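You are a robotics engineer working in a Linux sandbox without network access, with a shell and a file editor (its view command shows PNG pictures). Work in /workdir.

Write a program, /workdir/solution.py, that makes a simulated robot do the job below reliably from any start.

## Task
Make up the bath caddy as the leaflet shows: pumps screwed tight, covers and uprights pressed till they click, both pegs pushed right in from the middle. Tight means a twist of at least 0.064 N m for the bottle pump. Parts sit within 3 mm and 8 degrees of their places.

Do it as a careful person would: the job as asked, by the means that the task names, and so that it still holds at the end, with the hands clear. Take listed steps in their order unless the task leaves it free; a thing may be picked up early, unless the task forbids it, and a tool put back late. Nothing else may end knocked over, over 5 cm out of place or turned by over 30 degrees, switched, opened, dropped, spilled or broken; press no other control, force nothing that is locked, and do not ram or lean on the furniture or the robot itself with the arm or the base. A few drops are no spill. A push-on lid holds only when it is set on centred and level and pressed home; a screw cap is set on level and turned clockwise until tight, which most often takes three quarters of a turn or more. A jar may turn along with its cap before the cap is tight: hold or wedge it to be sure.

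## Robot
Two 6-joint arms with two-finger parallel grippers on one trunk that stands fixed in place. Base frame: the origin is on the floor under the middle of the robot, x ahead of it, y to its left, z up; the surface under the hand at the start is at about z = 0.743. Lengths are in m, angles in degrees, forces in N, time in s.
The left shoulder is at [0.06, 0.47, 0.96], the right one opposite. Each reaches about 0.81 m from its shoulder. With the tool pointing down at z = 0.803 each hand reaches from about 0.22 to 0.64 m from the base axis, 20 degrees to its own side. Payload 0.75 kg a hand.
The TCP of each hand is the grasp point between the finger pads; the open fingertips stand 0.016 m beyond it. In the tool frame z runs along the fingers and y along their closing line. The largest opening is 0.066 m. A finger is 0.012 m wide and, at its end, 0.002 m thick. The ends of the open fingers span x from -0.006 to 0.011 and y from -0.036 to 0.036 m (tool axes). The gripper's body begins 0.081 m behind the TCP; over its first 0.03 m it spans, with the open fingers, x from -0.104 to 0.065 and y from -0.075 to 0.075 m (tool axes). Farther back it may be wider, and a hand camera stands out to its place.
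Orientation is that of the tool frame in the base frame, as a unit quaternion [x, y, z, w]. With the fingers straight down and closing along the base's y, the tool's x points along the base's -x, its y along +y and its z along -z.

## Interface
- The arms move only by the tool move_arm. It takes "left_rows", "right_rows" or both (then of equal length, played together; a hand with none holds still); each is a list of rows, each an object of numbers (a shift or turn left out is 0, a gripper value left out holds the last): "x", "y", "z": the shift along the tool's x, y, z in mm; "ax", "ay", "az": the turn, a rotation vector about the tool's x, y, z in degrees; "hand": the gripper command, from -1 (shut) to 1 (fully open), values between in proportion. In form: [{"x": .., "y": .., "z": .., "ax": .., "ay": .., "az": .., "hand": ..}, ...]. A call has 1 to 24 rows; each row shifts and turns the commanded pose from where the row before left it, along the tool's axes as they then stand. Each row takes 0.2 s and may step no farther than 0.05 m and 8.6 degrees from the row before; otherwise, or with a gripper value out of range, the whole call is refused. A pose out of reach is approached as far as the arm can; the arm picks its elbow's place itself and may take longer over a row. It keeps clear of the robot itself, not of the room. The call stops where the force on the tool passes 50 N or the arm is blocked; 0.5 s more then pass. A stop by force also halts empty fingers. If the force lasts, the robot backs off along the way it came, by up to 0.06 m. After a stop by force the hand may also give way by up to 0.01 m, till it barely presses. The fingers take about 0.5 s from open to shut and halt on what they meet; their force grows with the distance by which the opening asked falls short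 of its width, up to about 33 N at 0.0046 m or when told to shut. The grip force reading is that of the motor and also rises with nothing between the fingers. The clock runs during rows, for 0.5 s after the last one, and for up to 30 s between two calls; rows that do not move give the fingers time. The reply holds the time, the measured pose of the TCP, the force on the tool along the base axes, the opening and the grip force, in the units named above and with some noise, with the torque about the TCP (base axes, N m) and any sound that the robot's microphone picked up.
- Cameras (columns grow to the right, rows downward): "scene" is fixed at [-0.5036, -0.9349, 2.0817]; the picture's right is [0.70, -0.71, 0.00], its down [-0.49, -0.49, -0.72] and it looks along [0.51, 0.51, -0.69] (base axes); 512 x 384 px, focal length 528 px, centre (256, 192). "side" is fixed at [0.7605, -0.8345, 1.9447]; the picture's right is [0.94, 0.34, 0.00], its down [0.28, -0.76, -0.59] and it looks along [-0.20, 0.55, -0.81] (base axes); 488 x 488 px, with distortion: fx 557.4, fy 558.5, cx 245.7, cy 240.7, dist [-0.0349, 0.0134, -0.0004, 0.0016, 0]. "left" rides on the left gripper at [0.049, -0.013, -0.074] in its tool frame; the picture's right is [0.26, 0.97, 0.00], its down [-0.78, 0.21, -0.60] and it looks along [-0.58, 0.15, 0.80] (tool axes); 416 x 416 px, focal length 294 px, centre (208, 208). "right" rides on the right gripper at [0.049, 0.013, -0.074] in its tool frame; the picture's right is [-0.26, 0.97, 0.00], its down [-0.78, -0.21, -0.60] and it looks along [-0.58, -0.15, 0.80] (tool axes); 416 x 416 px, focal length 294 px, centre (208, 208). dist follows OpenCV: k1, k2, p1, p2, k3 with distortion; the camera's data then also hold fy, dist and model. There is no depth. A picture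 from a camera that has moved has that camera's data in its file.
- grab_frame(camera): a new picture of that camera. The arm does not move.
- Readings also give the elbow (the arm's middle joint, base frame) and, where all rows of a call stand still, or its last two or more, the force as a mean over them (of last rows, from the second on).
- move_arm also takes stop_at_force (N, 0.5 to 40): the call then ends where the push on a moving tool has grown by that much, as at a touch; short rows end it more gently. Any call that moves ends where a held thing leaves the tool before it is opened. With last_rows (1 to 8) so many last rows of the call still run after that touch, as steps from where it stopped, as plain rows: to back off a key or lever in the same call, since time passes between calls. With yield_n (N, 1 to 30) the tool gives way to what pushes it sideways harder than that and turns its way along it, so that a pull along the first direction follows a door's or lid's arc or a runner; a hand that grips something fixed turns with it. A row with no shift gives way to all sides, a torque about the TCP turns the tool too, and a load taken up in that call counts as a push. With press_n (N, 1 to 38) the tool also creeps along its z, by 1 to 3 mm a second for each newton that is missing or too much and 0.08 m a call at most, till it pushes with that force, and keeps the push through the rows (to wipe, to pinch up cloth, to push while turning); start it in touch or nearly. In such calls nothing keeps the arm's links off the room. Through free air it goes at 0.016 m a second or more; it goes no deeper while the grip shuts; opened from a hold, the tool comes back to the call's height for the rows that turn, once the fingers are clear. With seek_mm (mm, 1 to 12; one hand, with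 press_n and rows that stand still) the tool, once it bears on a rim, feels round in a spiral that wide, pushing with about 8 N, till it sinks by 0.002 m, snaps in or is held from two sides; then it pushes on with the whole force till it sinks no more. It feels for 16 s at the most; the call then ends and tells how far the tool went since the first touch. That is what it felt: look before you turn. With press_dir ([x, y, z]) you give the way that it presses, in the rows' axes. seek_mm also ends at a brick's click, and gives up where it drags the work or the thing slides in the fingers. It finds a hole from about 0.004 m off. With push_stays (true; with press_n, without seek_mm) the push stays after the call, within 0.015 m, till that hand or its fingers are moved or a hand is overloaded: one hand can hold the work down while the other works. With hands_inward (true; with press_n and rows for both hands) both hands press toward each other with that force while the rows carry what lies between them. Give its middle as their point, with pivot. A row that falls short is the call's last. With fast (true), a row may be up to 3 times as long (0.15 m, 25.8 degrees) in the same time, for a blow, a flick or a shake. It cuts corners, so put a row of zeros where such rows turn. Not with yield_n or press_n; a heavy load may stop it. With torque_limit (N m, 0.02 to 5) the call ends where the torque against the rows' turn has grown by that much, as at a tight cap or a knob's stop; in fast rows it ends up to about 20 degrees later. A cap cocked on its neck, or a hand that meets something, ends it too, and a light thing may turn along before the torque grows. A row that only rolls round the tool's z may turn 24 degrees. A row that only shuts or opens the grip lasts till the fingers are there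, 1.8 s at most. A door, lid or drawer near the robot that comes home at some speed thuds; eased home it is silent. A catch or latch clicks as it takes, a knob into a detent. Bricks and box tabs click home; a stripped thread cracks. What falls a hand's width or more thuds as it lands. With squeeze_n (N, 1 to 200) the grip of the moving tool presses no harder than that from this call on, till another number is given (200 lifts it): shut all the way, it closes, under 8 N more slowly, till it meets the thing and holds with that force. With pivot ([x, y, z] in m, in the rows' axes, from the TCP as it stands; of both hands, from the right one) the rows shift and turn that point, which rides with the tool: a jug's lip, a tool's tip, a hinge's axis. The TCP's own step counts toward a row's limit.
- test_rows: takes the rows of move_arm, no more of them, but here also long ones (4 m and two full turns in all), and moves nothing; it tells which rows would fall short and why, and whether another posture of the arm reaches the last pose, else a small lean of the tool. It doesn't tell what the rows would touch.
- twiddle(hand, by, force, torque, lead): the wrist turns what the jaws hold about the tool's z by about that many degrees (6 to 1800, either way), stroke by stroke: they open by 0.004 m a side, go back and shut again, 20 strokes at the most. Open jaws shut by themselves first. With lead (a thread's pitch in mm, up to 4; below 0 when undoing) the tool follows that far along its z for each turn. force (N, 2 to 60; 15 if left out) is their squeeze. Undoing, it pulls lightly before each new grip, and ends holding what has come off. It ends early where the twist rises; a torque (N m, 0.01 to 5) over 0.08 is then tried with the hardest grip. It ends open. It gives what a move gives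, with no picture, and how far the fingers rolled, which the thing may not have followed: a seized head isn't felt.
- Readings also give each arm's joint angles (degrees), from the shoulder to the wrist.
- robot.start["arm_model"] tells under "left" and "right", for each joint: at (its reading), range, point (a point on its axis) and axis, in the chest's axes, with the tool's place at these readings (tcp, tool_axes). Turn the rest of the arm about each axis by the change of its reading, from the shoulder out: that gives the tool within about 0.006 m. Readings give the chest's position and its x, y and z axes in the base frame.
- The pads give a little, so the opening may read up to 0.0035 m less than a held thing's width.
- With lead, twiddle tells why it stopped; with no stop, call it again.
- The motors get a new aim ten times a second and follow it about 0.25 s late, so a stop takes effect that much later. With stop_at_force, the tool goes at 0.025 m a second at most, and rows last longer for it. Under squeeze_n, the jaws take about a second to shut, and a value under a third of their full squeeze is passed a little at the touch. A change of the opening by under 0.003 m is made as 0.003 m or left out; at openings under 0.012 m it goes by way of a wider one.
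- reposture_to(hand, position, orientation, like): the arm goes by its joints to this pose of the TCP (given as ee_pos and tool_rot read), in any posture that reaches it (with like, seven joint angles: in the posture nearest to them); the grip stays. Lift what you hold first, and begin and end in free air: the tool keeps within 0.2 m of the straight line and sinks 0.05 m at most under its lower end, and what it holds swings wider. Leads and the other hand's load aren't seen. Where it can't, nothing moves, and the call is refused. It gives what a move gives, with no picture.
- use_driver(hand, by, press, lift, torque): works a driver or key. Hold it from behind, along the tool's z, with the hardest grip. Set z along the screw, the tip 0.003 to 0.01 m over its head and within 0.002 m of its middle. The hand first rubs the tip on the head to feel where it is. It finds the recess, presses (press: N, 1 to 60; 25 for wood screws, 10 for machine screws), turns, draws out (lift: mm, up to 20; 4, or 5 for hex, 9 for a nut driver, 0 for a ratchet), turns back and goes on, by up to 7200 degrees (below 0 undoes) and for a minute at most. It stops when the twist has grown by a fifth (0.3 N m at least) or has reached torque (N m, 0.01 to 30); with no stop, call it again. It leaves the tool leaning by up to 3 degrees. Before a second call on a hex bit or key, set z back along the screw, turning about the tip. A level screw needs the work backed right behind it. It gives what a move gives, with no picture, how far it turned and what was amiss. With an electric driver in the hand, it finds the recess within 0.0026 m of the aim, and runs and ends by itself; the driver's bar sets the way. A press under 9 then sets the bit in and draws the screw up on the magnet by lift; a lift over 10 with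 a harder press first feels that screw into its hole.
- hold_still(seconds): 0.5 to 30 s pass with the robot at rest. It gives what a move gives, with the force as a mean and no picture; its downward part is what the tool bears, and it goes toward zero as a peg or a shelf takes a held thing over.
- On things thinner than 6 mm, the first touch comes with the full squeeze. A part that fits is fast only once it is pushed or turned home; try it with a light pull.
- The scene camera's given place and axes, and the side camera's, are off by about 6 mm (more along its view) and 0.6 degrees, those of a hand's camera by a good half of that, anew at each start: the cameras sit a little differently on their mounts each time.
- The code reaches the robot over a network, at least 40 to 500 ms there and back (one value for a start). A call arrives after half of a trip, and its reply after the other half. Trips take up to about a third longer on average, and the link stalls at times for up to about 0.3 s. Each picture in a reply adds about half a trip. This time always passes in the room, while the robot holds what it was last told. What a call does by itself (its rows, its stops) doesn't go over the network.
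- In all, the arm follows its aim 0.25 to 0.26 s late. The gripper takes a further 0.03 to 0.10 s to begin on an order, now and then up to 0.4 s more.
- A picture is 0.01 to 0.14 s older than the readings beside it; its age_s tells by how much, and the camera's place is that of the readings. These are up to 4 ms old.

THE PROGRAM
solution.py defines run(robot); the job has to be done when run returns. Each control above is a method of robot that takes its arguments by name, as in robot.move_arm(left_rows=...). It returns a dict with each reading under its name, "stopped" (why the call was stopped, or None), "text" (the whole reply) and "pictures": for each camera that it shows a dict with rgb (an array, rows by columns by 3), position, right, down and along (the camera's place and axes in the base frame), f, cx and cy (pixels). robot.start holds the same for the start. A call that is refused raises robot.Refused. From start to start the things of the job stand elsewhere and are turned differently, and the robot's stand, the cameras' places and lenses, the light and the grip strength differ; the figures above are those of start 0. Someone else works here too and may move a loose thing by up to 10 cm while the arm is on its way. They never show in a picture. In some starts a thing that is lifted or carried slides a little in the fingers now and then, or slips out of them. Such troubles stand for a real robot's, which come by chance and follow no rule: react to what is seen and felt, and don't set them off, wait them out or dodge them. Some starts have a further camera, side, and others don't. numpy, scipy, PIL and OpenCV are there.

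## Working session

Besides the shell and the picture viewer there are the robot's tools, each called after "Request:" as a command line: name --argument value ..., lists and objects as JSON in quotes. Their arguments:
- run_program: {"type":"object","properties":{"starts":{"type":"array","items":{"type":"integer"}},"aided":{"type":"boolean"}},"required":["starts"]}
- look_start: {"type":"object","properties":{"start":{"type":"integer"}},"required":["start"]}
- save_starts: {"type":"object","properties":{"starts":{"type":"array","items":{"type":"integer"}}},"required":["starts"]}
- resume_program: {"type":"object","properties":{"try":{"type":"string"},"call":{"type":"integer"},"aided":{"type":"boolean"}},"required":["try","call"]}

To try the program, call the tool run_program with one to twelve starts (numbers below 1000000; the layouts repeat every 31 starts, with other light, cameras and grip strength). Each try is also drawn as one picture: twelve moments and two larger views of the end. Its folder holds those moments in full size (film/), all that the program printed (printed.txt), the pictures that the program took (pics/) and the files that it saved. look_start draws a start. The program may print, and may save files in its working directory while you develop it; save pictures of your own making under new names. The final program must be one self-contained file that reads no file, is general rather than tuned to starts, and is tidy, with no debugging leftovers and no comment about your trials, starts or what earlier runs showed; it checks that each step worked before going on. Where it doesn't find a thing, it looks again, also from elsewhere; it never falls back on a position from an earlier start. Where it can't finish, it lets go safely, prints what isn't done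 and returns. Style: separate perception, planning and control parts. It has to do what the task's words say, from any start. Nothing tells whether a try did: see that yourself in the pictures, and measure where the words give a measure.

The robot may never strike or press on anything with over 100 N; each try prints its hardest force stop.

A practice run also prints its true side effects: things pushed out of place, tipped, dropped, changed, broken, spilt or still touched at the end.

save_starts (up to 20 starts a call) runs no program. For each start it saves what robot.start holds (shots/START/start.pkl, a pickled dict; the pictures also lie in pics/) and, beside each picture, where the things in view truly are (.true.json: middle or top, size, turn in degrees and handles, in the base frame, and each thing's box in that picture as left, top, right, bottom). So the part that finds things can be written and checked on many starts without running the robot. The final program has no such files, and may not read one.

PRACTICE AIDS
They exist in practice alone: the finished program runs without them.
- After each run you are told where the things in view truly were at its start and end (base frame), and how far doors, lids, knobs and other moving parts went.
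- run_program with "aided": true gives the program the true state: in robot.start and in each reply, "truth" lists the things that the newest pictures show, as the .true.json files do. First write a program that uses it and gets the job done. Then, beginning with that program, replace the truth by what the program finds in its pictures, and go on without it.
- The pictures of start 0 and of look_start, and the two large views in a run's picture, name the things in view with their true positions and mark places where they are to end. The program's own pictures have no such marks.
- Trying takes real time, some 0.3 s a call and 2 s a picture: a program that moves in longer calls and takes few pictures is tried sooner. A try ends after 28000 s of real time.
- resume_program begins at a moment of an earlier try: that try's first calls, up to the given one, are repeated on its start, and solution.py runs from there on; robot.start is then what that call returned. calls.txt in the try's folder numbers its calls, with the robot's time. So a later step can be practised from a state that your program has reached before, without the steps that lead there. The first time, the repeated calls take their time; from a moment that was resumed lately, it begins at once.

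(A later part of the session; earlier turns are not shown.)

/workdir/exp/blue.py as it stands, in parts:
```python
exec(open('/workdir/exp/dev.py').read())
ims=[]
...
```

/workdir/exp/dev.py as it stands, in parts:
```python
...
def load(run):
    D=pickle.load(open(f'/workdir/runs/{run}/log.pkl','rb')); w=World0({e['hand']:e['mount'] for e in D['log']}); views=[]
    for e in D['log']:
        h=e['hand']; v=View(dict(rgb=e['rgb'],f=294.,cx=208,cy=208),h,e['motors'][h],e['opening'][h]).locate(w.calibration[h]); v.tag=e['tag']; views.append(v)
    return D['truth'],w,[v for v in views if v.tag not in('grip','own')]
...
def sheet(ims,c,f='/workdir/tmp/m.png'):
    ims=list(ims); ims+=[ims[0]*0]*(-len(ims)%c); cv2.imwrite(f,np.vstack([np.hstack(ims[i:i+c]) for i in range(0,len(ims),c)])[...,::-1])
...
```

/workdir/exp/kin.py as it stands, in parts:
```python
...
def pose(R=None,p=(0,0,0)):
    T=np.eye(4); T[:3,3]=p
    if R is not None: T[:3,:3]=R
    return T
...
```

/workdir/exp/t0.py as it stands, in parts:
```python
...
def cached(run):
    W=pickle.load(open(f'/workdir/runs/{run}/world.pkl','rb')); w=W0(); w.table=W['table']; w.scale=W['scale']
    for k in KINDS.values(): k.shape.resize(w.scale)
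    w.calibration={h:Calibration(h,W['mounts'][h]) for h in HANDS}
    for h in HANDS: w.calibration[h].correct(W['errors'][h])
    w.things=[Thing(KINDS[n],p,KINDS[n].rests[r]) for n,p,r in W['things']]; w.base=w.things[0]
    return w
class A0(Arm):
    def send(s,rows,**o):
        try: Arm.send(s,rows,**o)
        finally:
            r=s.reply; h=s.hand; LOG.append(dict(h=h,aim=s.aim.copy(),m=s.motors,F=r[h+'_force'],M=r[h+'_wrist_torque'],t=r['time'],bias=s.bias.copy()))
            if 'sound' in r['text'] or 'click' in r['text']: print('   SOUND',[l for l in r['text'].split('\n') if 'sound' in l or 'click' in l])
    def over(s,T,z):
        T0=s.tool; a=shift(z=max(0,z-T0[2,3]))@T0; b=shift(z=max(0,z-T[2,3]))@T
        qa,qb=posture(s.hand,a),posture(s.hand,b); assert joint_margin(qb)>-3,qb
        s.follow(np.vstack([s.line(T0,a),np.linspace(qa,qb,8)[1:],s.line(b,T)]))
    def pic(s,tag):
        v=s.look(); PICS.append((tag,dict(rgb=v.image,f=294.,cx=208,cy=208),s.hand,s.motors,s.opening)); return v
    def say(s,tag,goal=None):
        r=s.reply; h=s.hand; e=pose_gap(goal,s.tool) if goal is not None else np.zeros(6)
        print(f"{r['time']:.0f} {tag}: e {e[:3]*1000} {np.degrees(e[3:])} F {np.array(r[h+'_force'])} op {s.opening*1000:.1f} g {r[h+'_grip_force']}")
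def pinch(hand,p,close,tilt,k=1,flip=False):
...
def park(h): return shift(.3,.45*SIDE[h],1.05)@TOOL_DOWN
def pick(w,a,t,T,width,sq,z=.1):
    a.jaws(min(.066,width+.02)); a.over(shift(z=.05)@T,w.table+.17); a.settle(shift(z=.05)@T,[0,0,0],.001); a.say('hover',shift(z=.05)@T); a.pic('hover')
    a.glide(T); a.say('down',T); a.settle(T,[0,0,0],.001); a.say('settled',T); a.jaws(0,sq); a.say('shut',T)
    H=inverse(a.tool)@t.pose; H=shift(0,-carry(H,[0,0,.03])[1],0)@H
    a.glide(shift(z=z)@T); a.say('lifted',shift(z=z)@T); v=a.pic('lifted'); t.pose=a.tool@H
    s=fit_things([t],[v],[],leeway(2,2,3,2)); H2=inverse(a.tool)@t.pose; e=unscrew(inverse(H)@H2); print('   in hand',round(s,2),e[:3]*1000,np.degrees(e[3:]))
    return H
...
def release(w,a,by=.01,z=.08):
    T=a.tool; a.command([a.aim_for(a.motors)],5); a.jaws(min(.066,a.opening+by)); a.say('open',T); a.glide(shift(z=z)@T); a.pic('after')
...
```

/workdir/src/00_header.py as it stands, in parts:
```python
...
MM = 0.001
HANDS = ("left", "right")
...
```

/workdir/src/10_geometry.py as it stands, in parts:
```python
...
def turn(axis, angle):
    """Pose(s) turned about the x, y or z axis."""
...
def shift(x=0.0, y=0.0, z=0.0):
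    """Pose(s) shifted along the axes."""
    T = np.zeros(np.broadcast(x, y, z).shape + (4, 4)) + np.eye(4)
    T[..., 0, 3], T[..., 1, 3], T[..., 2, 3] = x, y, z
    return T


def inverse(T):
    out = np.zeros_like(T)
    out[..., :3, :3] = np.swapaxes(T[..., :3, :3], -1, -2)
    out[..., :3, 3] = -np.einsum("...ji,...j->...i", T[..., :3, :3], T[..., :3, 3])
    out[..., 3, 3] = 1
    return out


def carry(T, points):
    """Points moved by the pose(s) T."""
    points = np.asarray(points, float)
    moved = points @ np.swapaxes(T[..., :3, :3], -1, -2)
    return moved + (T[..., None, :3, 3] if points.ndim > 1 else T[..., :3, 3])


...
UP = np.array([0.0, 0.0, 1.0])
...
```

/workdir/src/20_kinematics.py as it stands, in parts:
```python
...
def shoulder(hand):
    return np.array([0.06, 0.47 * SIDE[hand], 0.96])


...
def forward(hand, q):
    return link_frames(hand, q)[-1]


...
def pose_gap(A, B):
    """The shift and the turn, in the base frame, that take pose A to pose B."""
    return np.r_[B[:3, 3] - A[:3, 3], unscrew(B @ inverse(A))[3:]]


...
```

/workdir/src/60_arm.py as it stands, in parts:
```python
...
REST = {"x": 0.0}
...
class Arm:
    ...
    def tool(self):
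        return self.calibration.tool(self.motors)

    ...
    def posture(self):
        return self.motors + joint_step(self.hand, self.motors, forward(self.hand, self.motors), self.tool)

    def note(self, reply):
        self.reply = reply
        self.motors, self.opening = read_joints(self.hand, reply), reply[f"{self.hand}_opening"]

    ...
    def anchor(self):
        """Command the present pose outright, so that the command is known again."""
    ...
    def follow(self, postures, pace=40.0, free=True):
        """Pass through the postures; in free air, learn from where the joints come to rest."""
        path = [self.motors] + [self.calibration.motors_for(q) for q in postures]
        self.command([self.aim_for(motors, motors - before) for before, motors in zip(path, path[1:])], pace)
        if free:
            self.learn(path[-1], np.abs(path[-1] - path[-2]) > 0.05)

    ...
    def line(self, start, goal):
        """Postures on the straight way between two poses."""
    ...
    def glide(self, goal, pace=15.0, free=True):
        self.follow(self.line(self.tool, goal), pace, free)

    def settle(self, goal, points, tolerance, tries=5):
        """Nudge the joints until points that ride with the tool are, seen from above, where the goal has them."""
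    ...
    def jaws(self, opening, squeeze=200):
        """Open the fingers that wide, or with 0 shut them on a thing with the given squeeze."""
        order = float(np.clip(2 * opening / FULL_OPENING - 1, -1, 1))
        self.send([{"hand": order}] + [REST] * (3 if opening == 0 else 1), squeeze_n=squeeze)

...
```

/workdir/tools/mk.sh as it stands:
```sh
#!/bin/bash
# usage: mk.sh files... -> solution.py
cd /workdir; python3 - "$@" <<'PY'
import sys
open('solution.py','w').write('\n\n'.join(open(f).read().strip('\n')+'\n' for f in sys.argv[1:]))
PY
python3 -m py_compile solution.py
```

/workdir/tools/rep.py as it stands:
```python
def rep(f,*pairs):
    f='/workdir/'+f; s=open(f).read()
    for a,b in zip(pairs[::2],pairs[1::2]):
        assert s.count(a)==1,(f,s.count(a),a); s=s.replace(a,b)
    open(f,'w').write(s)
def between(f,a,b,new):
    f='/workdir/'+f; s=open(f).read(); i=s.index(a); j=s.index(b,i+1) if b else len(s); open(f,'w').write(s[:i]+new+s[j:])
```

Request:
run_program --starts '[0]'

```text
start 0: the program ran to its end; ended at 187 s after 98 calls; force stops 0; side effects: none; picture: runs/013_start0/film.png
truly, at the start (base frame, m): caddy base middle [0.416, -0.022, 0.758], turned -1.0 degrees; blue refill bottle middle [0.529, 0.121, 0.789], turned 22.0 degrees; pink refill bottle middle [0.634, 0.449, 0.789], turned 38.0 degrees; green refill bottle middle [0.523, 0.343, 0.789], turned -38.0 degrees; yellow refill bottle middle [0.566, 0.236, 0.789], turned 127.0 degrees; orange wrapped soap middle [0.685, -0.436, 0.774], turned 140.0 degrees; black wrapped soap middle [0.407, -0.526, 0.774], turned 5.0 degrees; wooden bath token middle [0.594, -0.382, 0.783], turned -86.0 degrees; caddy handle middle [0.356, -0.286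, 0.75], turned -84.0 degrees; locking peg middle [0.525, -0.429, 0.752], turned 65.0 degrees; locking peg middle [0.5, -0.319, 0.752], turned 123.0 degrees; bottle pump middle [0.524, 0.458, 0.757], turned -26.0 degrees; clear pump cover middle [0.393, 0.147, 0.77], turned -110.0 degrees; bottle pump middle [0.416, 0.298, 0.757], turned -171.0 degrees; clear pump cover middle [0.311, 0.194, 0.763], turned 74.0 degrees; bottle pump middle [0.454, 0.224, 0.8], turned -86.0 degrees
truly, at the end (base frame, m): caddy base middle [0.416, -0.021, 0.758], turned -1.0 degrees; blue refill bottle middle [0.529, 0.121, 0.789], turned 22.0 degrees; pink refill bottle middle [0.634, 0.449, 0.789], turned 38.0 degrees; green refill bottle middle [0.352, -0.06, 0.795], turned -91.0 degrees; yellow refill bottle middle [0.566, 0.236, 0.789], turned 127.0 degrees; orange wrapped soap middle [0.685, -0.436, 0.774], turned 140.0 degrees; black wrapped soap middle [0.415, -0.06, 0.781], turned -1.0 degrees; wooden bath token middle [0.417, -0.021, 0.786], turned -1.0 degrees; caddy handle middle [0.356, -0.286, 0.75], turned -84.0 degrees; locking peg middle [0.525, -0.429, 0.752], turned 65.0 degrees; locking peg middle [0.5, -0.319, 0.752], turned 123.0 degrees; bottle pump middle [0.534, 0.454, 0.757], turned -23.0 degrees; clear pump cover middle [0.393, 0.147, 0.77], turned -110.0 degrees; bottle pump middle [0.416, 0.298, 0.757], turned -171.0 degrees; clear pump cover middle [0.311, 0.194, 0.763], turned 74.0 degrees; bottle pump middle [0.454, 0.224, 0.8], turned -86.0 degrees
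0.7 -0.6] [ 0.3 -0.4  0. ] F [ -9.8 -12.6   6.2] op 7.3 g 26.3
66 open: e [-0.5  0.1 -0.1] [-0.   0.1 -0.1] F [-1.5 -1.  -0.8] op 17.1 g 0.0
79 hover: e [0.1 0.3 0.2] [ 0.  -0.1  0. ] F [ 7.2  0.  -4.2] op 48.2 g 0.1
82 down: e [-0.2 -0.1  0.4] [-0.  -0.3  0. ] F [-0.2  0.2  3.4] op 48.2 g 0.0
82 settled: e [-0.2 -0.1  0.4] [-0.  -0.3  0. ] F [-0.2  0.2  3.4] op 48.2 g 0.0
84 shut: e [-0.6 -0.  -0.3] [-0.  -0.1  0. ] F [ 0.6 -0.3  2.9] op 28.6 g 13.1
88 lifted: e [-0.5 -0.3 -0.7] [-0.2  0.1  0.4] F [-0.2 -0.4 -5.5] op 28.6 g 12.5
   in hand 0.88 [ 0.6 -0.1 -0.5] [-0.1 -0.4  0.2]
94 top: e [ 0.9 -0.1  2.1] [0.1 0.  0.2] F [1.3 0.6 1.2] op 28.6 g 13.0
101 top settled: e [ 0.3  0.1 -0.2] [-0.1 -0.1  0. ] F [ 6.6  7.1 -3.3] op 28.6 g 13.0
   base 0.86 [ 0.3  0.6 -0. ] [0.  0.  0.1]
   held 0.84 [ 0.5 -0.  -0.5] [-0.1 -0.3  0.4]
110 top again: e [-0.5  1.1 -0.9] [0.2 0.1 0. ] F [-2.5 -2.6 -6.7] op 28.6 g 12.6
112 in 17: e [ 0.2 -0.5 17.6] [-0.  -0.1 -0.1] F [-0.5  0.7  1.6] op 28.6 g 12.4
115 in 8: e [ 0.6 -0.   9. ] [ 0.2 -0.2  0.1] F [1.4 1.8 3. ] op 28.6 g 12.6
117 in 0: e [0.5 0.1 1.1] [ 0.2 -0.3 -0.2] F [0.8 1.7 1.7] op 28.6 g 13.1
120 in -6: e [ 0.4  0.7 -2.6] [ 0.3 -0.3  0.2] F [4.8 5.1 6.9] op 28.6 g 12.8
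123 open: e [ 0.1 -0.1 -0.1] [-0.  0. -0.] F [-3.4 -3.6 -1. ] op 38.6 g 0.0
140 hover: e [-0.1  0.5 -0.4] [0.2 0.1 0.2] F [-7.8  1.5  2.2] op 61.9 g 0.1
143 down: e [-0.3 -0.2  0.4] [-0.1  0.2  0.3] F [ 1.2 -0.4  3.9] op 61.9 g 0.0
143 settled: e [-0.3 -0.2  0.4] [-0.1  0.2  0.3] F [ 1.2 -0.4  3.9] op 61.9 g 0.0
145 shut: e [-0.4  0.1 -0.5] [-0.   0.1  0.2] F [-0.4  0.   3.4] op 42.6 g 12.9
149 lifted: e [-0.5 -0.4 -2.3] [ 0.1  0.  -0.3] F [ 1.2  0.2 -6. ] op 42.6 g 13.1
   in hand 0.89 [ 0.1 -0.9 -0.4] [-0.1  0.1 -0.1]
156 top: e [-0.8 -1.2  1.3] [-0.3  0.1 -0.2] F [-0.1 -0.8  3.5] op 42.6 g 12.6
163 top settled: e [-0.3 -0.9  0.4] [-0.3  0.   0. ] F [ 0.4 -1.4 -0.2] op 42.6 g 12.4
   base 0.74 [ 0.2 -0.2  0. ] [-0.   0.  -0.1]
   held 0.87 [ 0.  -0.7 -0.2] [-0.1  0.1 -1.1]
170 top again: e [ 0.6 -0.3  0.6] [ 0.1 -0.1 -0. ] F [-0.8  2.3 -3.6] op 42.6 g 12.6
173 in 17: e [-0.9  0.7 16. ] [-0.   0.1 -0.3] F [-2.4  2.3  3.3] op 42.6 g 12.7
176 in 8: e [-0.9  0.2  8.2] [-0.1  0.2  0.1] F [-1.2  1.5  2.9] op 42.6 g 12.5
178 in 0: e [-0.5 -0.8  0.8] [-0.3  0.  -0. ] F [ 1.9 -1.3  2.6] op 42.6 g 12.7
181 in -6: e [ 0.7 -1.1  0.4] [-0.5 -0.2 -0.1] F [-0.8  1.3  7.4] op 42.6 g 12.2
184 open: e [-0.1 -0.1  0. ] [-0.1  0.1 -0.1] F [ 0.  -1.7  0. ] op 52.6 g 0.1
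```

```bash
cd /workdir && head -c 1500 runs/013_start0/printed.txt; cat > exp/t2.py <<'E'
def test(robot):
    w=cached('011_start0'); k=w.scale*MM; A={h:A0(robot,h,w.calibration[h]) for h in HANDS}
    for t,p in zip(w.things,pickle.load(open('/workdir/runs/013_start0/poses.pkl','rb'))): t.pose=p
    a=A['left']; t=min([t for t in w.things if t.kind.name=='pump' and t.rest.hidden],key=lambda t:t.pose[1,3])
    p=carry(t.pose,[0,0,69*k])
    H=pick(w,a,t,pinch('left',p,np.cross(UP,p-shoulder('left')),30),.027,15,.09)
    S=max((w.base.pose@shift(62*k,38*k,(6+73.7-59)*k)@turn('z',y) for y in range(0,360,10)),key=lambda S:np.nan_to_num(-abs(posture('left',S@inverse(H))[3]),nan=-999))
    T=S@inverse(H); top=shift(z=.085)@T; a.over(top,w.table+.2); a.settle(top,carry(H,[[0,0,0]]),.001); a.pic('top')
    for d in (.02,.012,.008,.004,0,-.004): a.follow(a.line(top,shift(z=d)@T),8,free=False); top=shift(z=d)@T; a.say('in %.0f'%(d*1000),T)
    a.pic('in'); release(w,a,z=.06); a.over(park('left'),.9)
    a=A['right']; p=carry(S,[0,0,72*k]); T=pinch('right',p,np.cross(UP,p-shoulder('right')),0)@shift(.0035)
    a.jaws(.04); a.over(shift(z=.05)@T,w.table+.2); a.pic('hover'); a.glide(T); a.settle(T,[0,0,0],.001); a.say('down',T); a.pic('down')
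    for i in range(3):
        r=robot.twiddle(hand='right',by=360,force=20,torque=.075,lead=3); a.note(r); print(r['text'] if i==0 else r['text'][-300:],r['stopped'],[k for k in r if not k.startswith(('left','right'))]); a.say('tw',T); a.pic('tw')
        if r['stopped']: break
    a.anchor(); a.glide(shift(z=.06)@a.tool); a.pic('up')
E
tools/mk.sh src/[0-4]*.py src/60_arm.py exp/t0.py exp/t2.py
```

```text
22 hover: e [-0.7  0.4  1.5] [ 0.1 -0.8  0. ] F [-14.2  -2.   -1.9] op 28.0 g 0.0
24 down: e [-0.2  0.7  1.3] [ 0.2 -0.2 -0. ] F [2.6 0.8 2.3] op 28.0 g 0.1
24 settled: e [-0.2  0.7  1.3] [ 0.2 -0.2 -0. ] F [2.6 0.8 2.3] op 28.0 g 0.1
27 shut: e [0.  0.2 0.1] [-0.  -0.2  0. ] F [5.1 1.8 2.7] op 7.3 g 25.3
29 lifted: e [-0.3  0.6 -2.8] [-0.   0.3 -0. ] F [-0.7  0.6 -4.8] op 7.3 g 26.4
   in hand 0.89 [1.2 1.  0.2] [ 1.6 -1.3  0.1]
36 top: e [ 0.8 -0.1 -0.1] [ 0.  -0.  -0.2] F [-1.  -0.9  3.8] op 7.3 g 25.4
45 top settled: e [-0.2  0.2  0.6] [-0.1  0.2  0.1] F [ 3.5  3.9 -4.6] op 7.3 g 26.0
   base 0.91 [ 0.2 -0.1 -0. ] [-0.  -0.  -0.1]
   held 0.85 [1.4 0.6 0.2] [ 1.2 -1.4  0.2]
53 top again: e [-1.1  0.4 -0.5] [ 0.2  0.3 -0.1] F [-1.9 -2.6 -3.6] op 7.3 g 26.3
56 in 17: e [ 0.5 -0.4 18.8] [ 0.3 -0.3  0. ] F [2.  2.2 2.9] op 7.3 g 26.3
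58 in 8: e [ 0.5 -0.2  8.2] [ 0.2 -0.2 -0. ] F [2.1 3.7 2.4] op 7.3 g 26.0
61 in 0: e [0.2 0.9 1.9] [ 0.4 -0.2 -0.1] F [1.  1.8 3.2] op 7.3 g 25.8
63 in -6: e [ 0.9  0.7 -0.6] [ 0.3 -0.4  0. ] F [ -9.8 -12.6   6.2] op 7.3 g 26.3
66 open: e [-0.5  0.1 -0.1] [-0.   0.1 -0.1] F [-1.5 -1.  -0.8] op 17.1 g 0.0
79 hover: e [0.1 0.3 0.2] [ 0.  -0.1  0. ] F [ 7.2  0.  -4.2] op 48.2 g 0.1
82 down: e [-0.2 -0.1  0.4] [-0.  -0.3  0. ] F [-0.2  0.2  3.4] op 48.2 g 0.0
82 settled: e [-0.2 -0.1  0.4] [-0.  -0.3  0. ] F [-0.2  0.2  3.4] op 48.2 g 0.0
84 shut: e [-0.6 -0.  -0.3] [-0.  -0.1  0. ] F [ 0.6 -0.3  2.9] op 28.6 g 13.1
88 lifted: e [-0.5 -0.3 -0.7] [-0
```

Request:
resume_program --try "013_start0" --call 98

```text
start 0: the program ran to its end; ended at 286 s after 35 calls; force stops 0; side effects: none; picture: runs/014_start0/film.png
truly, at the start (base frame, m): caddy base middle [0.416, -0.022, 0.758], turned -1.0 degrees; blue refill bottle middle [0.529, 0.121, 0.789], turned 22.0 degrees; pink refill bottle middle [0.634, 0.449, 0.789], turned 38.0 degrees; green refill bottle middle [0.523, 0.343, 0.789], turned -38.0 degrees; yellow refill bottle middle [0.566, 0.236, 0.789], turned 127.0 degrees; orange wrapped soap middle [0.685, -0.436, 0.774], turned 140.0 degrees; black wrapped soap middle [0.407, -0.526, 0.774], turned 5.0 degrees; wooden bath token middle [0.594, -0.382, 0.783], turned -86.0 degrees; caddy handle middle [0.356, -0.286, 0.75], turned -84.0 degrees; locking peg middle [0.525, -0.429, 0.752], turned 65.0 degrees; locking peg middle [0.5, -0.319, 0.752], turned 123.0 degrees; bottle pump middle [0.524, 0.458, 0.757], turned -26.0 degrees; clear pump cover middle [0.393, 0.147, 0.77], turned -110.0 degrees; bottle pump middle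 [0.416, 0.298, 0.757], turned -171.0 degrees; clear pump cover middle [0.311, 0.194, 0.763], turned 74.0 degrees; bottle pump middle [0.454, 0.224, 0.8], turned -86.0 degrees
truly, at the end (base frame, m): caddy base middle [0.419, -0.027, 0.758], turned -6.0 degrees; blue refill bottle middle [0.529, 0.121, 0.789], turned 22.0 degrees; pink refill bottle middle [0.634, 0.449, 0.789], turned 38.0 degrees; green refill bottle middle [0.352, -0.06, 0.795], turned -98.0 degrees; yellow refill bottle middle [0.566, 0.236, 0.789], turned 127.0 degrees; orange wrapped soap middle [0.685, -0.436, 0.774], turned 140.0 degrees; black wrapped soap middle [0.415, -0.065, 0.781], turned -6.0 degrees; wooden bath token middle [0.419, -0.027, 0.786], turned -6.0 degrees; caddy handle middle [0.356, -0.286, 0.75], turned -84.0 degrees; locking peg middle [0.525, -0.429, 0.752], turned 65.0 degrees; locking peg middle [0.5, -0.319, 0.752], turned 123.0 degrees; bottle pump middle [0.534, 0.454, 0.757], turned -23.0 degrees; clear pump cover middle [0.393, 0.147, 0.77], turned -110.0 degrees; bottle pump middle [0.416, 0.298, 0.757], turned -171.0 degrees; clear pump cover middle [0.311, 0.194, 0.763], turned 74.0 degrees; bottle pump middle [0.454, 0.224, 0.8], turned -86.0 degrees
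195 hover: e [-0.4  0.9 -0.4] [0.3 0.1 0.1] F [ 0.2 -0.4 -4.9] op 46.8 g 0.0
198 down: e [-0.9 -0.3  0.4] [-0.1  0.2  0. ] F [ 0.3 -1.1  3.7] op 46.5 g 0.1
198 settled: e [-0.9 -0.3  0.4] [-0.1  0.2  0. ] F [ 0.3 -1.1  3.7] op 46.5 g 0.1
201 shut: e [0.6 1.  0.1] [-0.1 -0.1 -0.1] F [0.1 1.3 3.7] op 25.8 g 13.0
204 lifted: e [ 1.2  1.3 -1.6] [0.3 0.1 0.2] F [ 1.1 -0.3 -6.1] op 25.8 g 13.0
   in hand 0.85 [-0.9 -0.9  0.1] [-0.5  1.3 -0.2]
212 in 20: e [ 0.8  0.6 21.6] [-0.1 -0.1  0.1] F [-0.3 -1.5  3.6] op 25.8 g 12.7
215 in 12: e [ 1.4  1.2 14.1] [-0.  -0.3  0.1] F [ 0.6 -1.1  3.3] op 25.8 g 12.7
216 in 8: e [0.2 0.3 8.8] [-0.2 -0.1 -0.2] F [ 1.8 -2.4  2.6] op 25.8 g 13.2
218 in 4: e [0.3 0.  6.2] [-0.3 -0.4 -0.3] F [-1.7  5.   3.2] op 25.8 g 12.2
220 in 0: e [ 1.2 -1.6  6.2] [-0.7 -0.5 -0.2] F [-0.3  3.5  4.8] op 25.8 g 12.5
223 in -4: e [ 1.6 -2.8  6.1] [-0.9 -0.7 -0.2] F [-1.1  1.4  8. ] op 25.5 g 16.1
227 open: e [ 0.1 -0.8  0.2] [-0.3  0.1  0. ] F [-1.   0.6 -0.3] op 35.3 g 0.0
242 down: e [ 0.1 -0.3 -0.3] [ 0.  -0.1 -0.1] F [0.5 1.  4. ] op 38.6 g 0.1
time: 282.1
left_ee_pos: [0.3002, 0.4494, 1.0512]
left_tool_rot: [-0.018, 1.0, 0.015, 0.003]
left_force: [1.7, -1.9, 1.9]
left_mean force: [1.89, -1.84, 1.38]
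left_wrist_torque: [0.03, -0.09, 0.1]
left_opening: 0.0353
left_grip_force: 0.0
left_joint angles: [6.4, -22.4, 0.0, 114.2, -1.7, 88.1, 8.4]
left_elbow: [0.001, 0.4771, 1.2601]
right_ee_pos: [0.3541, -0.0673, 0.8247]
right_tool_rot: [0.091, 0.995, -0.032, -0.004]
right_force: [1.2, 1.0, -0.3]
right_mean force: [1.19, 1.49, 0.14]
right_wrist_torque: [-0.02, 0.08, 0.05]
right_opening: 0.0661
right_grip_force: 0.1
right_joint angles: [54.5, 40.1, 0.0, 75.0, -1.6, 68.4, 65.4]
right_elbow: [0.199, -0.2761, 1.1511]
chest position: [-0.0001, -0.0001, 0.9599]
chest axes: [[1.0, 0.0, 0.0], [0.0, 1.0, 0.0], [0.0, 0.0, 1.0]]
fingers rolled: 8.0
strokes: 2
stopped: the twist at the wrist rose to the torque asked for the twist at the wrist rose to the torque asked for ['stopped', 'text', 'time', 'chest position', 'chest axes', 'fingers rolled', 'strokes', 'pictures']
282 tw: e [ -1.6  -1.  -21. ] [ -0.8   0.3 -69.9] F [ 1.2  1.  -0.3] op 66.1 g 0.1
```

```bash
cd /workdir && cat > exp/pv.py <<'E'
exec(open('/workdir/exp/dev.py').read())
D=pickle.load(open(f'/workdir/runs/{sys.argv[1]}/t.pkl','rb')); ims=[]
sel=eval(sys.argv[2]) if len(sys.argv)>2 else range(len(D['pics']))
for i in sel:
    tag,p,h,m,o=D['pics'][i]; im=p['rgb'].copy(); cv2.putText(im,f'{i} {tag} {h}',(5,15),0,.5,(255,0,0)); ims.append(im)
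sheet(ims,3)
E
python3 exp/pv.py 014_start0 '[2,3,5,6,7,8]'; ls runs/014_start0/film; tail -12 runs/014_start0/calls.txt
```

```text
00_0s.png
01_19s.png
02_40s.png
03_58s.png
04_76s.png
05_94s.png
06_115s.png
07_137s.png
08_162s.png
09_193s.png
10_227s.png
11_286s.png
122 229.4 s grab_frame
123 234.0 s move_arm
124 235.1 s move_arm
125 239.2 s move_arm
126 239.3 s grab_frame
127 241.8 s move_arm
128 241.9 s grab_frame
129 282.1 s twiddle
130 282.2 s grab_frame
131 283.2 s reposture_to
132 285.7 s move_arm
133 285.9 s grab_frame
```

View /workdir/tmp/m.png

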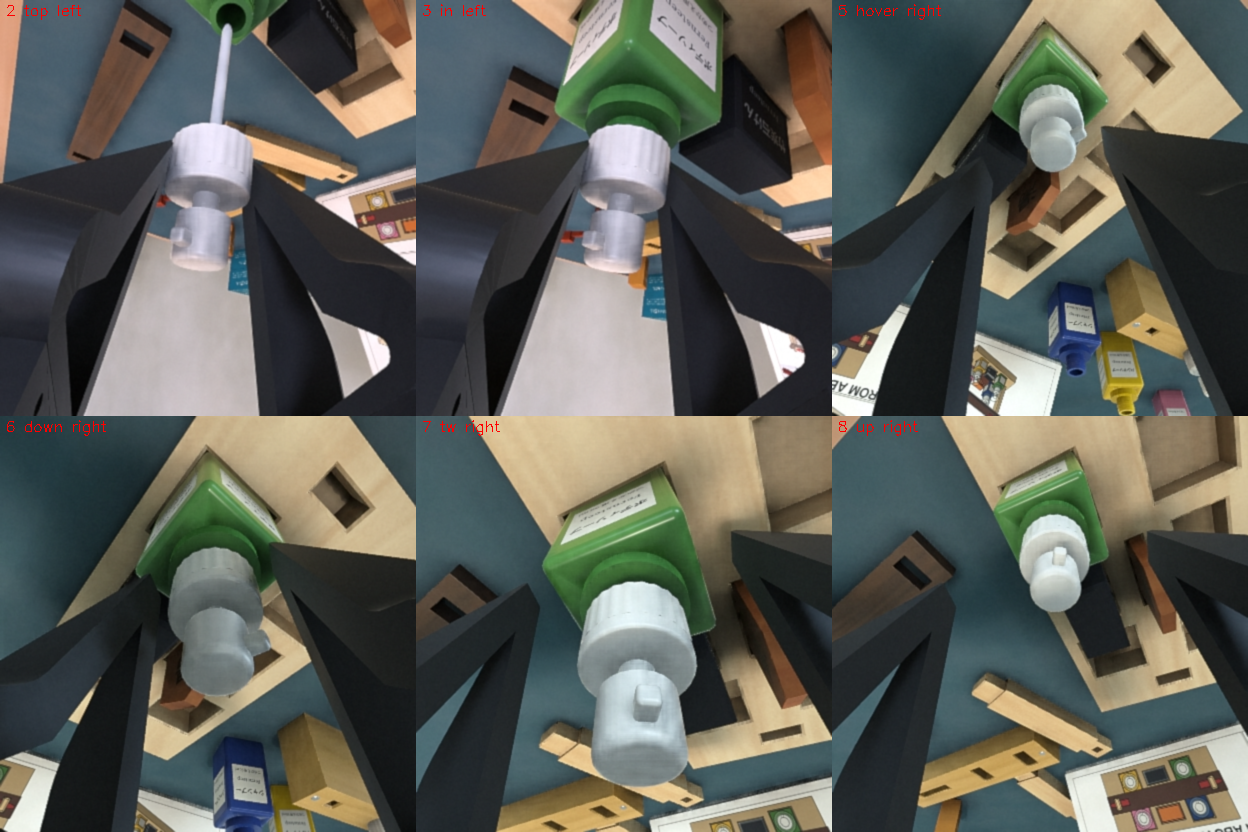

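```bash
cd /workdir && cat > exp/t3.py <<'E'
def test(robot):
    w=cached('011_start0'); k=w.scale*MM; A={h:A0(robot,h,w.calibration[h]) for h in HANDS}
    for t,p in zip(w.things,pickle.load(open('/workdir/runs/013_start0/poses.pkl','rb'))): t.pose=p
    S=w.base.pose@shift(62*k,38*k,(6+73.7-59+6)*k)
    a=A['right']; p=carry(S,[0,0,70*k]); T=pinch('right',p,np.cross(UP,p-shoulder('right')),0)@shift(.0035)
    T=T@turn('z',-160-posture('right',T)[5])
    a.over(shift(z=.04)@T,w.table+.15); a.glide(T); a.settle(T,[0,0,0],.001); a.say('down',T); a.pic('down')
    def tq(tag):
        r=a.reply; e=pose_gap(T,a.tool)[:3]*1000; print(tag,'q %.1f lag %.2f tz %.3f Fz %.1f g %.1f op %.1f'%(a.motors[5],a.aim[5]-a.motors[5],r['right_wrist_torque'][2],r['right_force'][2],r['right_grip_force'],a.opening*1000),e)
    for s in range(2):
        a.jaws(0,6); tq('shut')
        for i in range(8):
            a.aim=a.aim+[0,0,0,0,0,40]; a.aim=posture('right',forward('right',a.aim)@shift(z=.0004)); a.send([dict(az=20.,z=.2)]*2+[REST]*2); tq(i)
            if i%2: a.pic(f'turn {s} {i}')
        if s==0:
            print(a.reply['text'][a.reply['text'].index('right_ee'):][:400])
            a.jaws(.042); a.over(shift(z=-.002)@T,0); a.pic('back')
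    for sq in (8,12,20):
        a.jaws(0,sq); a.aim=a.aim+[0,0,0,0,0,2.5]; a.send([dict(az=2.5)]+[REST]*2); tq('sq %d'%sq)
    a.jaws(.042); a.glide(shift(z=.06)@a.tool); a.pic('up')
E
tools/mk.sh src/[0-4]*.py src/60_arm.py exp/t0.py exp/t3.py
```

```text
(no output)
```

Request:
resume_program --try "014_start0" --call 125

```text
start 0: the program crashed; ended at 304 s after 43 calls; force stops 0; side effects: caddy pump4 is still touched; picture: runs/015_start0/film.png
truly, at the start (base frame, m): caddy base middle [0.416, -0.022, 0.758], turned -1.0 degrees; blue refill bottle middle [0.529, 0.121, 0.789], turned 22.0 degrees; pink refill bottle middle [0.634, 0.449, 0.789], turned 38.0 degrees; green refill bottle middle [0.523, 0.343, 0.789], turned -38.0 degrees; yellow refill bottle middle [0.566, 0.236, 0.789], turned 127.0 degrees; orange wrapped soap middle [0.685, -0.436, 0.774], turned 140.0 degrees; black wrapped soap middle [0.407, -0.526, 0.774], turned 5.0 degrees; wooden bath token middle [0.594, -0.382, 0.783], turned -86.0 degrees; caddy handle middle [0.356, -0.286, 0.75], turned -84.0 degrees; locking peg middle [0.525, -0.429, 0.752], turned 65.0 degrees; locking peg middle [0.5, -0.319, 0.752], turned 123.0 degrees; bottle pump middle [0.524, 0.458, 0.757], turned -26.0 degrees; clear pump cover middle [0.393, 0.147, 0.77], turned -110.0 degrees; bottle pump middle [0.416, 0.298, 0.757], turned -171.0 degrees; clear pump cover middle [0.311, 0.194, 0.763], turned 74.0 degrees; bottle pump middle [0.454, 0.224, 0.8], turned -86.0 degrees
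truly, at the end (base frame, m): caddy base middle [0.414, -0.025, 0.758], turned 0.0 degrees; blue refill bottle middle [0.529, 0.121, 0.789], turned 22.0 degrees; pink refill bottle middle [0.634, 0.449, 0.789], turned 38.0 degrees; green refill bottle middle [0.347, -0.069, 0.799], turned -90.0 degrees; yellow refill bottle middle [0.566, 0.236, 0.789], turned 127.0 degrees; orange wrapped soap middle [0.685, -0.436, 0.774], turned 140.0 degrees; black wrapped soap middle [0.414, -0.063, 0.781], turned 0.0 degrees; wooden bath token middle [0.415, -0.025, 0.786], turned 0.0 degrees; caddy handle middle [0.356, -0.286, 0.75], turned -84.0 degrees; locking peg middle [0.525, -0.429, 0.752], turned 65.0 degrees; locking peg middle [0.5, -0.319, 0.752], turned 123.0 degrees; bottle pump middle [0.534, 0.454, 0.757], turned -23.0 degrees; clear pump cover middle [0.393, 0.147, 0.77], turned -110.0 degrees; bottle pump middle [0.416, 0.298, 0.757], turned -171.0 degrees; clear pump cover middle [0.311, 0.194, 0.763], turned 74.0 degrees; bottle pump middle [0.454, 0.224, 0.8], turned -86.0 degrees
1 lag 0.47 tz 0.140 Fz 2.1 g 7.6 op 26.0 [-0.1 -0.8 -1.6]
2 q -45.1 lag 0.47 tz 0.150 Fz 1.3 g 8.2 op 26.0 [ 0.3 -1.3 -1.9]
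3 q -5.2 lag 0.59 tz 0.130 Fz 2.5 g 7.3 op 26.0 [-0.2 -1.5 -2.3]
4 q 35.0 lag 0.40 tz 0.090 Fz 0.7 g 7.7 op 26.0 [ 0.  -0.9 -2.5]
5 q 75.1 lag 0.30 tz 0.070 Fz 2.2 g 7.4 op 26.0 [ 0.  -0.8 -2.9]
6 q 114.7 lag 0.72 tz 0.170 Fz 1.2 g 7.5 op 26.0 [-0.  -1.  -3.5]
7 q 155.2 lag 0.24 tz 0.130 Fz 2.3 g 7.0 op 26.0 [-0.1 -1.1 -4. ]
right_ee_pos: [0.3558, -0.0673, 0.8458]
right_tool_rot: [0.765, 0.643, -0.02, 0.023]
right_force: [-1.2, -1.6, 2.3]
right_mean force: [0.71, 0.34, 2.53]
right_wrist_torque: [-0.03, 0.05, 0.13]
right_opening: 0.026
right_grip_force: 7.0
right_joint angles: [54.5, 38.1, 0.0, 74.3, -2.0, 70.4, 155.2]
right_elbow: [0.195, -0.281, 1.1599]
right joints allow a turn about the tool's z of: [20.0, -330.0]

shut q -164.3 lag -0.03 tz -0.010 Fz 0.8 g 6.2 op 25.8 [ 0.6  0.4 -2. ]
0 q -124.8 lag 0.50 tz 0.090 Fz 0.3 g 5.9 op 25.8 [ 0.5 -0.1 -2. ]
1 q -84.8 lag 0.47 tz 0.110 Fz 0.1 g 5.9 op 25.8 [ 1.   0.5 -2.2]
2 q -45.1 lag 0.76 tz 0.140 Fz 1.1 g 6.5 op 25.8 [ 0.1 -0.2 -2.1]
3 q -4.5 lag 0.17 tz 0.130 Fz 0.1 g 5.6 op 25.8 [ 0.7  0.3 -2.8]
4 q 35.0 lag 0.69 tz 0.160 Fz -0.1 g 6.1 op 25.8 [ 0.1 -0.1 -2.7]
5 q 75.3 lag 0.34 tz 0.090 Fz -0.2 g 6.1 op 25.8 [ 0.1 -0.1 -2.7]
6 q 115.1 lag 0.56 tz 0.190 Fz 0.6 g 6.6 op 25.8 [ 0.4  0.7 -2.8]
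7 q 155.5 lag 0.18 tz 0.070 Fz 0.4 g 4.6 op 23.0 [ 0.8  0.7 -3. ]
sq 8 q 157.7 lag 0.49 tz 0.060 Fz 0.4 g 6.1 op 22.4 [ 0.5  0.8 -3. ]
sq 12 q 160.1 lag 0.58 tz 0.080 Fz 0.3 g 11.0 op 21.6 [ 1.   1.2 -3.1]
Traceback (most recent call last):
  File "solution.py", line 1193, in run
    try: test(robot)
         ~~~~^^^^^^^
  File "solution.py", line 1215, in test
    a.jaws(0,sq); a.aim=a.aim+[0,0,0,0,0,2.5]; a.send([dict(az=2.5)]+[REST]*2); tq('sq %d'%sq)
                                               ~~~~~~^^^^^^^^^^^^^^^^^^^^^^^^^
  File "solution.py", line 1149, in send
    try: Arm.send(s,rows,**o)
         ~~~~~~~~^^^^^^^^^^^^
  File "solution.py", line 1085, in send
    raise Trouble(f"the {self.hand} arm was stopped ({reason})")
<run_path>.Trouble: the right arm was stopped (stopped in row 3 (right hand): the held thing left the tool; the commanded pose is now the measured one)
```

```bash
cd /workdir && head -4 runs/015_start0/printed.txt; sed -i 's/^sheet(ims,3)/c=int(sys.argv[3]) if len(sys.argv)>3 else 3; sheet([cv2.resize(i,(1248\/\/c,1248\/\/c),interpolation=cv2.INTER_AREA) for i in ims],c)/' exp/pv.py; python3 exp/pv.py 015_start0 'range(10)' 5; grep -n . runs/015_start0/calls.txt | sed -n '126,134p'
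```

```text
250 down: e [ 0.7 -0.   1.1] [ 0.  -0.1 -0.2] F [1.5 1.6 3. ] op 38.6 g 0.0
shut q -164.4 lag -0.21 tz -0.100 Fz 3.3 g 8.0 op 26.3 [ 0.4 -0.9 -1.2]
0 q -124.9 lag 0.28 tz 0.070 Fz 2.5 g 7.7 op 26.0 [ 0.2 -0.7 -1.5]
1 q -85.1 lag 0.47 tz 0.140 Fz 2.1 g 7.6 op 26.0 [-0.1 -0.8 -1.6]
126:126 240.1 s reposture_to
127:127 241.0 s reposture_to
128:128 246.5 s move_arm
129:129 247.4 s move_arm
130:130 249.5 s move_arm
131:131 249.6 s grab_frame
132:132 252.2 s move_arm
133:133 253.7 s move_arm
134:134 255.2 s move_arm
```

View /workdir/tmp/m.png

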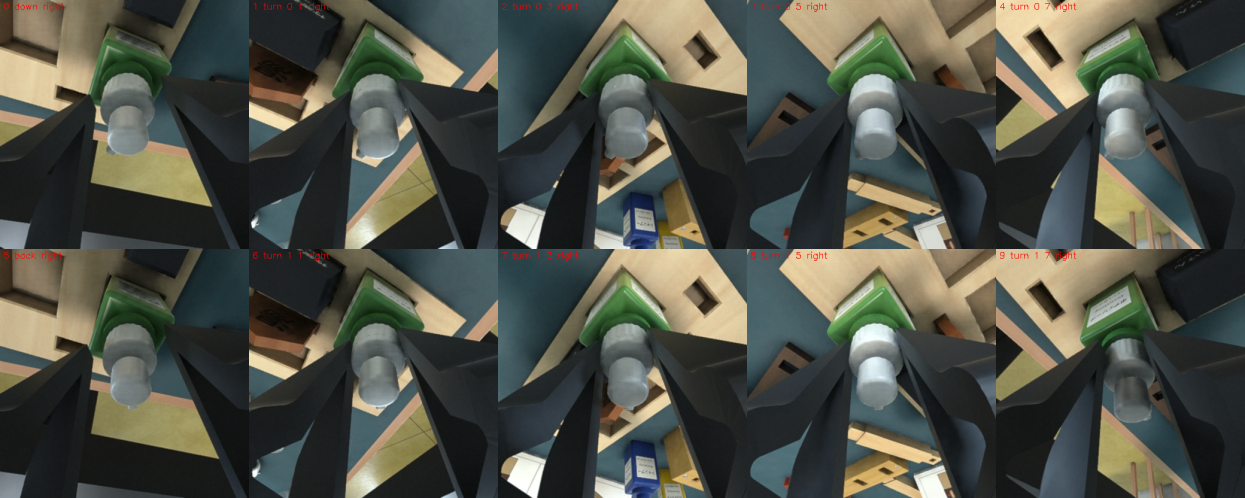

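```bash
cd /workdir && sed -n '143,149p' runs/015_start0/calls.txt; PYTHONPATH=tools python3 - <<'E'
from rep import *
rep('exp/t0.py',"""            if 'sound' in r['text'] or 'click' in r['text']: print('   SOUND',[l for l in r['text'].split('\\n') if 'sound' in l or 'click' in l])""","""            x=[l for l in r['text'].split('\\n') if l and not l.startswith(('time','left','right','chest'))]
            if x: print('   EXTRA',x)""")
E
cat > exp/t3.py <<'E'
def test(robot):
    w=cached('011_start0'); k=w.scale*MM; A={h:A0(robot,h,w.calibration[h]) for h in HANDS}
    a=A['right']; T=a.tool
    def tq(tag):
        r=a.reply; e=pose_gap(T,a.tool)[:3]*1000; print(tag,'t %.0f q %.1f tz %.3f Fz %.1f g %.1f op %.1f'%(r['time'],a.motors[5],r['right_wrist_torque'][2],r['right_force'][2],r['right_grip_force'],a.opening*1000),e,[l for l in r['text'].split('\n') if l and not l.startswith(('time','left','right','chest'))])
    def go(step,n,lim):
        a.note(robot.move_arm(right_rows=[dict(az=step,z=step/110)]*n,torque_limit=lim)); tq(f'{step} {lim}'); return a.reply['stopped']
    a.jaws(0,14); tq('shut'); a.pic('shut')
    for i in range(4):
        if go(8.,10,.08): break
    a.pic('first')
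    for i in range(3): go(1.5,8,.08); a.pic('again')
    go(1.,6,.15); a.pic('.15')
    a.jaws(.042); a.anchor(); a.over(a.tool@turn('z',-90),0); a.jaws(0); a.pic('hard')
    for lim in (.1,.2,.4): go(1.,10,lim); a.pic(f'hard {lim}')
    a.jaws(.042); a.anchor(); a.glide(shift(z=.06)@a.tool); a.pic('up')
E
tools/mk.sh src/[0-4]*.py src/60_arm.py exp/t0.py exp/t3.py
```

```text
143 264.9 s move_arm
144 265.1 s grab_frame
145 266.5 s move_arm
146 272.0 s move_arm
147 276.9 s move_arm
148 277.1 s grab_frame
149 279.9 s move_arm
```

Request:
resume_program --try "015_start0" --call 147

```text
start 0: the program crashed; ended at 308 s after 19 calls; force stops 0; side effects: none; picture: runs/016_start0/film.png
truly, at the start (base frame, m): caddy base middle [0.416, -0.022, 0.758], turned -1.0 degrees; blue refill bottle middle [0.529, 0.121, 0.789], turned 22.0 degrees; pink refill bottle middle [0.634, 0.449, 0.789], turned 38.0 degrees; green refill bottle middle [0.523, 0.343, 0.789], turned -38.0 degrees; yellow refill bottle middle [0.566, 0.236, 0.789], turned 127.0 degrees; orange wrapped soap middle [0.685, -0.436, 0.774], turned 140.0 degrees; black wrapped soap middle [0.407, -0.526, 0.774], turned 5.0 degrees; wooden bath token middle [0.594, -0.382, 0.783], turned -86.0 degrees; caddy handle middle [0.356, -0.286, 0.75], turned -84.0 degrees; locking peg middle [0.525, -0.429, 0.752], turned 65.0 degrees; locking peg middle [0.5, -0.319, 0.752], turned 123.0 degrees; bottle pump middle [0.524, 0.458, 0.757], turned -26.0 degrees; clear pump cover middle [0.393, 0.147, 0.77], turned -110.0 degrees; bottle pump middle [0.416, 0.298, 0.757], turned -171.0 degrees; clear pump cover middle [0.311, 0.194, 0.763], turned 74.0 degrees; bottle pump middle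 [0.454, 0.224, 0.8], turned -86.0 degrees
truly, at the end (base frame, m): caddy base middle [0.414, -0.026, 0.758], turned 0.0 degrees; blue refill bottle middle [0.529, 0.121, 0.789], turned 22.0 degrees; pink refill bottle middle [0.634, 0.449, 0.789], turned 38.0 degrees; green refill bottle middle [0.35, -0.065, 0.795], turned -90.0 degrees; yellow refill bottle middle [0.566, 0.236, 0.789], turned 127.0 degrees; orange wrapped soap middle [0.685, -0.436, 0.774], turned 140.0 degrees; black wrapped soap middle [0.414, -0.064, 0.781], turned 0.0 degrees; wooden bath token middle [0.414, -0.025, 0.786], turned 0.0 degrees; caddy handle middle [0.356, -0.286, 0.75], turned -84.0 degrees; locking peg middle [0.525, -0.429, 0.752], turned 65.0 degrees; locking peg middle [0.5, -0.319, 0.752], turned 123.0 degrees; bottle pump middle [0.534, 0.454, 0.757], turned -23.0 degrees; clear pump cover middle [0.393, 0.147, 0.77], turned -110.0 degrees; bottle pump middle [0.416, 0.298, 0.757], turned -171.0 degrees; clear pump cover middle [0.311, 0.194, 0.763], turned 74.0 degrees; bottle pump middle [0.454, 0.224, 0.8], turned -86.0 degrees
shut t 281 q -164.0 tz 0.060 Fz 0.5 g 12.8 op 25.5 [ 0.4 -0.2 -0. ] []
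8.0 0.08 t 286 q -84.6 tz 0.140 Fz -0.2 g 12.1 op 25.5 [-0.2 -1.1  0.1] []
8.0 0.08 t 288 q -4.5 tz 0.110 Fz -0.6 g 12.0 op 25.5 [-0.2 -1.  -0.9] []
8.0 0.08 t 291 q 75.6 tz 0.120 Fz 0.9 g 12.1 op 25.5 [-0.2 -1.  -1.8] []
8.0 0.08 t 296 q 155.6 tz 0.100 Fz 0.6 g 0.8 op 7.6 [-0.6  1.1 -1.5] ['stopped in row 10 (right hand): the held thing left the tool; the commanded pose is now the measured one']
1.5 0.08 t 300 q 167.2 tz 0.110 Fz -0.6 g 26.0 op 0.0 [-1.1  2.4 -1. ] []
1.5 0.08 t 302 q 172.7 tz 0.060 Fz 0.2 g 25.4 op 0.0 [-0.9  2.5 -1. ] ['stopped in row 7 (right hand): the torque grew by the amount asked; the commanded pose is now the measured one']
1.5 0.08 t 304 q 172.6 tz -0.040 Fz 0.6 g 25.9 op 0.0 [-1.1  3.4 -0.7] ['stopped in row 3 (right hand): the torque grew by the amount asked; the commanded pose is now the measured one']
1.0 0.15 t 306 q 172.6 tz -0.030 Fz -0.3 g 25.7 op 0.0 [-0.8  3.8 -0.8] ['stopped in row 4 (right hand): the torque grew by the amount asked; the commanded pose is now the measured one']
Traceback (most recent call last):
  File "solution.py", line 1194, in run
    try: test(robot)
         ~~~~^^^^^^^
  File "solution.py", line 1211, in test
    a.jaws(.042); a.anchor(); a.over(a.tool@turn('z',-90),0); a.jaws(0); a.pic('hard')
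                              ~~~~~~^^^^^^^^^^^^^^^^^^^^^^^^
  File "solution.py", line 1157, in over
    s.follow(np.vstack([s.line(T0,a),np.linspace(qa,qb,8)[1:],s.line(b,T)]))
                        ~~~~~~^^^^^^
  File "solution.py", line 1108, in line
    raise Trouble(f"the {self.hand} arm does not reach")
<run_path>.Trouble: the right arm does not reach
```

```bash
cd /workdir && cat > exp/t3.py <<'E'
def test(robot):
    w=cached('011_start0'); k=w.scale*MM; A={h:A0(robot,h,w.calibration[h]) for h in HANDS}
    a=A['right']; T=a.tool
    def tq(tag):
        r=a.reply; e=pose_gap(T,a.tool)[:3]*1000; print(tag,'q %.1f tz %.2f g %.1f op %.1f'%(a.motors[5],r['right_wrist_torque'][2],r['right_grip_force'],a.opening*1000),e,*[l[-60:] for l in r['text'].split('\n') if l and not l.startswith(('time','left','right','chest'))])
    def go(step,n,**o):
        a.note(robot.move_arm(right_rows=[dict(az=step,z=step/110)]*n,**o)); tq(''); return a.reply['stopped']
    a.jaws(0); tq('shut'); a.pic('shut')
    go(20.,12); a.pic('240')
    for i in range(20):
        if go(4.,1): break
        if i%2: a.pic('%.0f'%a.motors[5])
    a.jaws(.042); a.pic('open')
E
tools/mk.sh src/[0-4]*.py src/60_arm.py exp/t0.py exp/t3.py
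```

```text
(no output)
```

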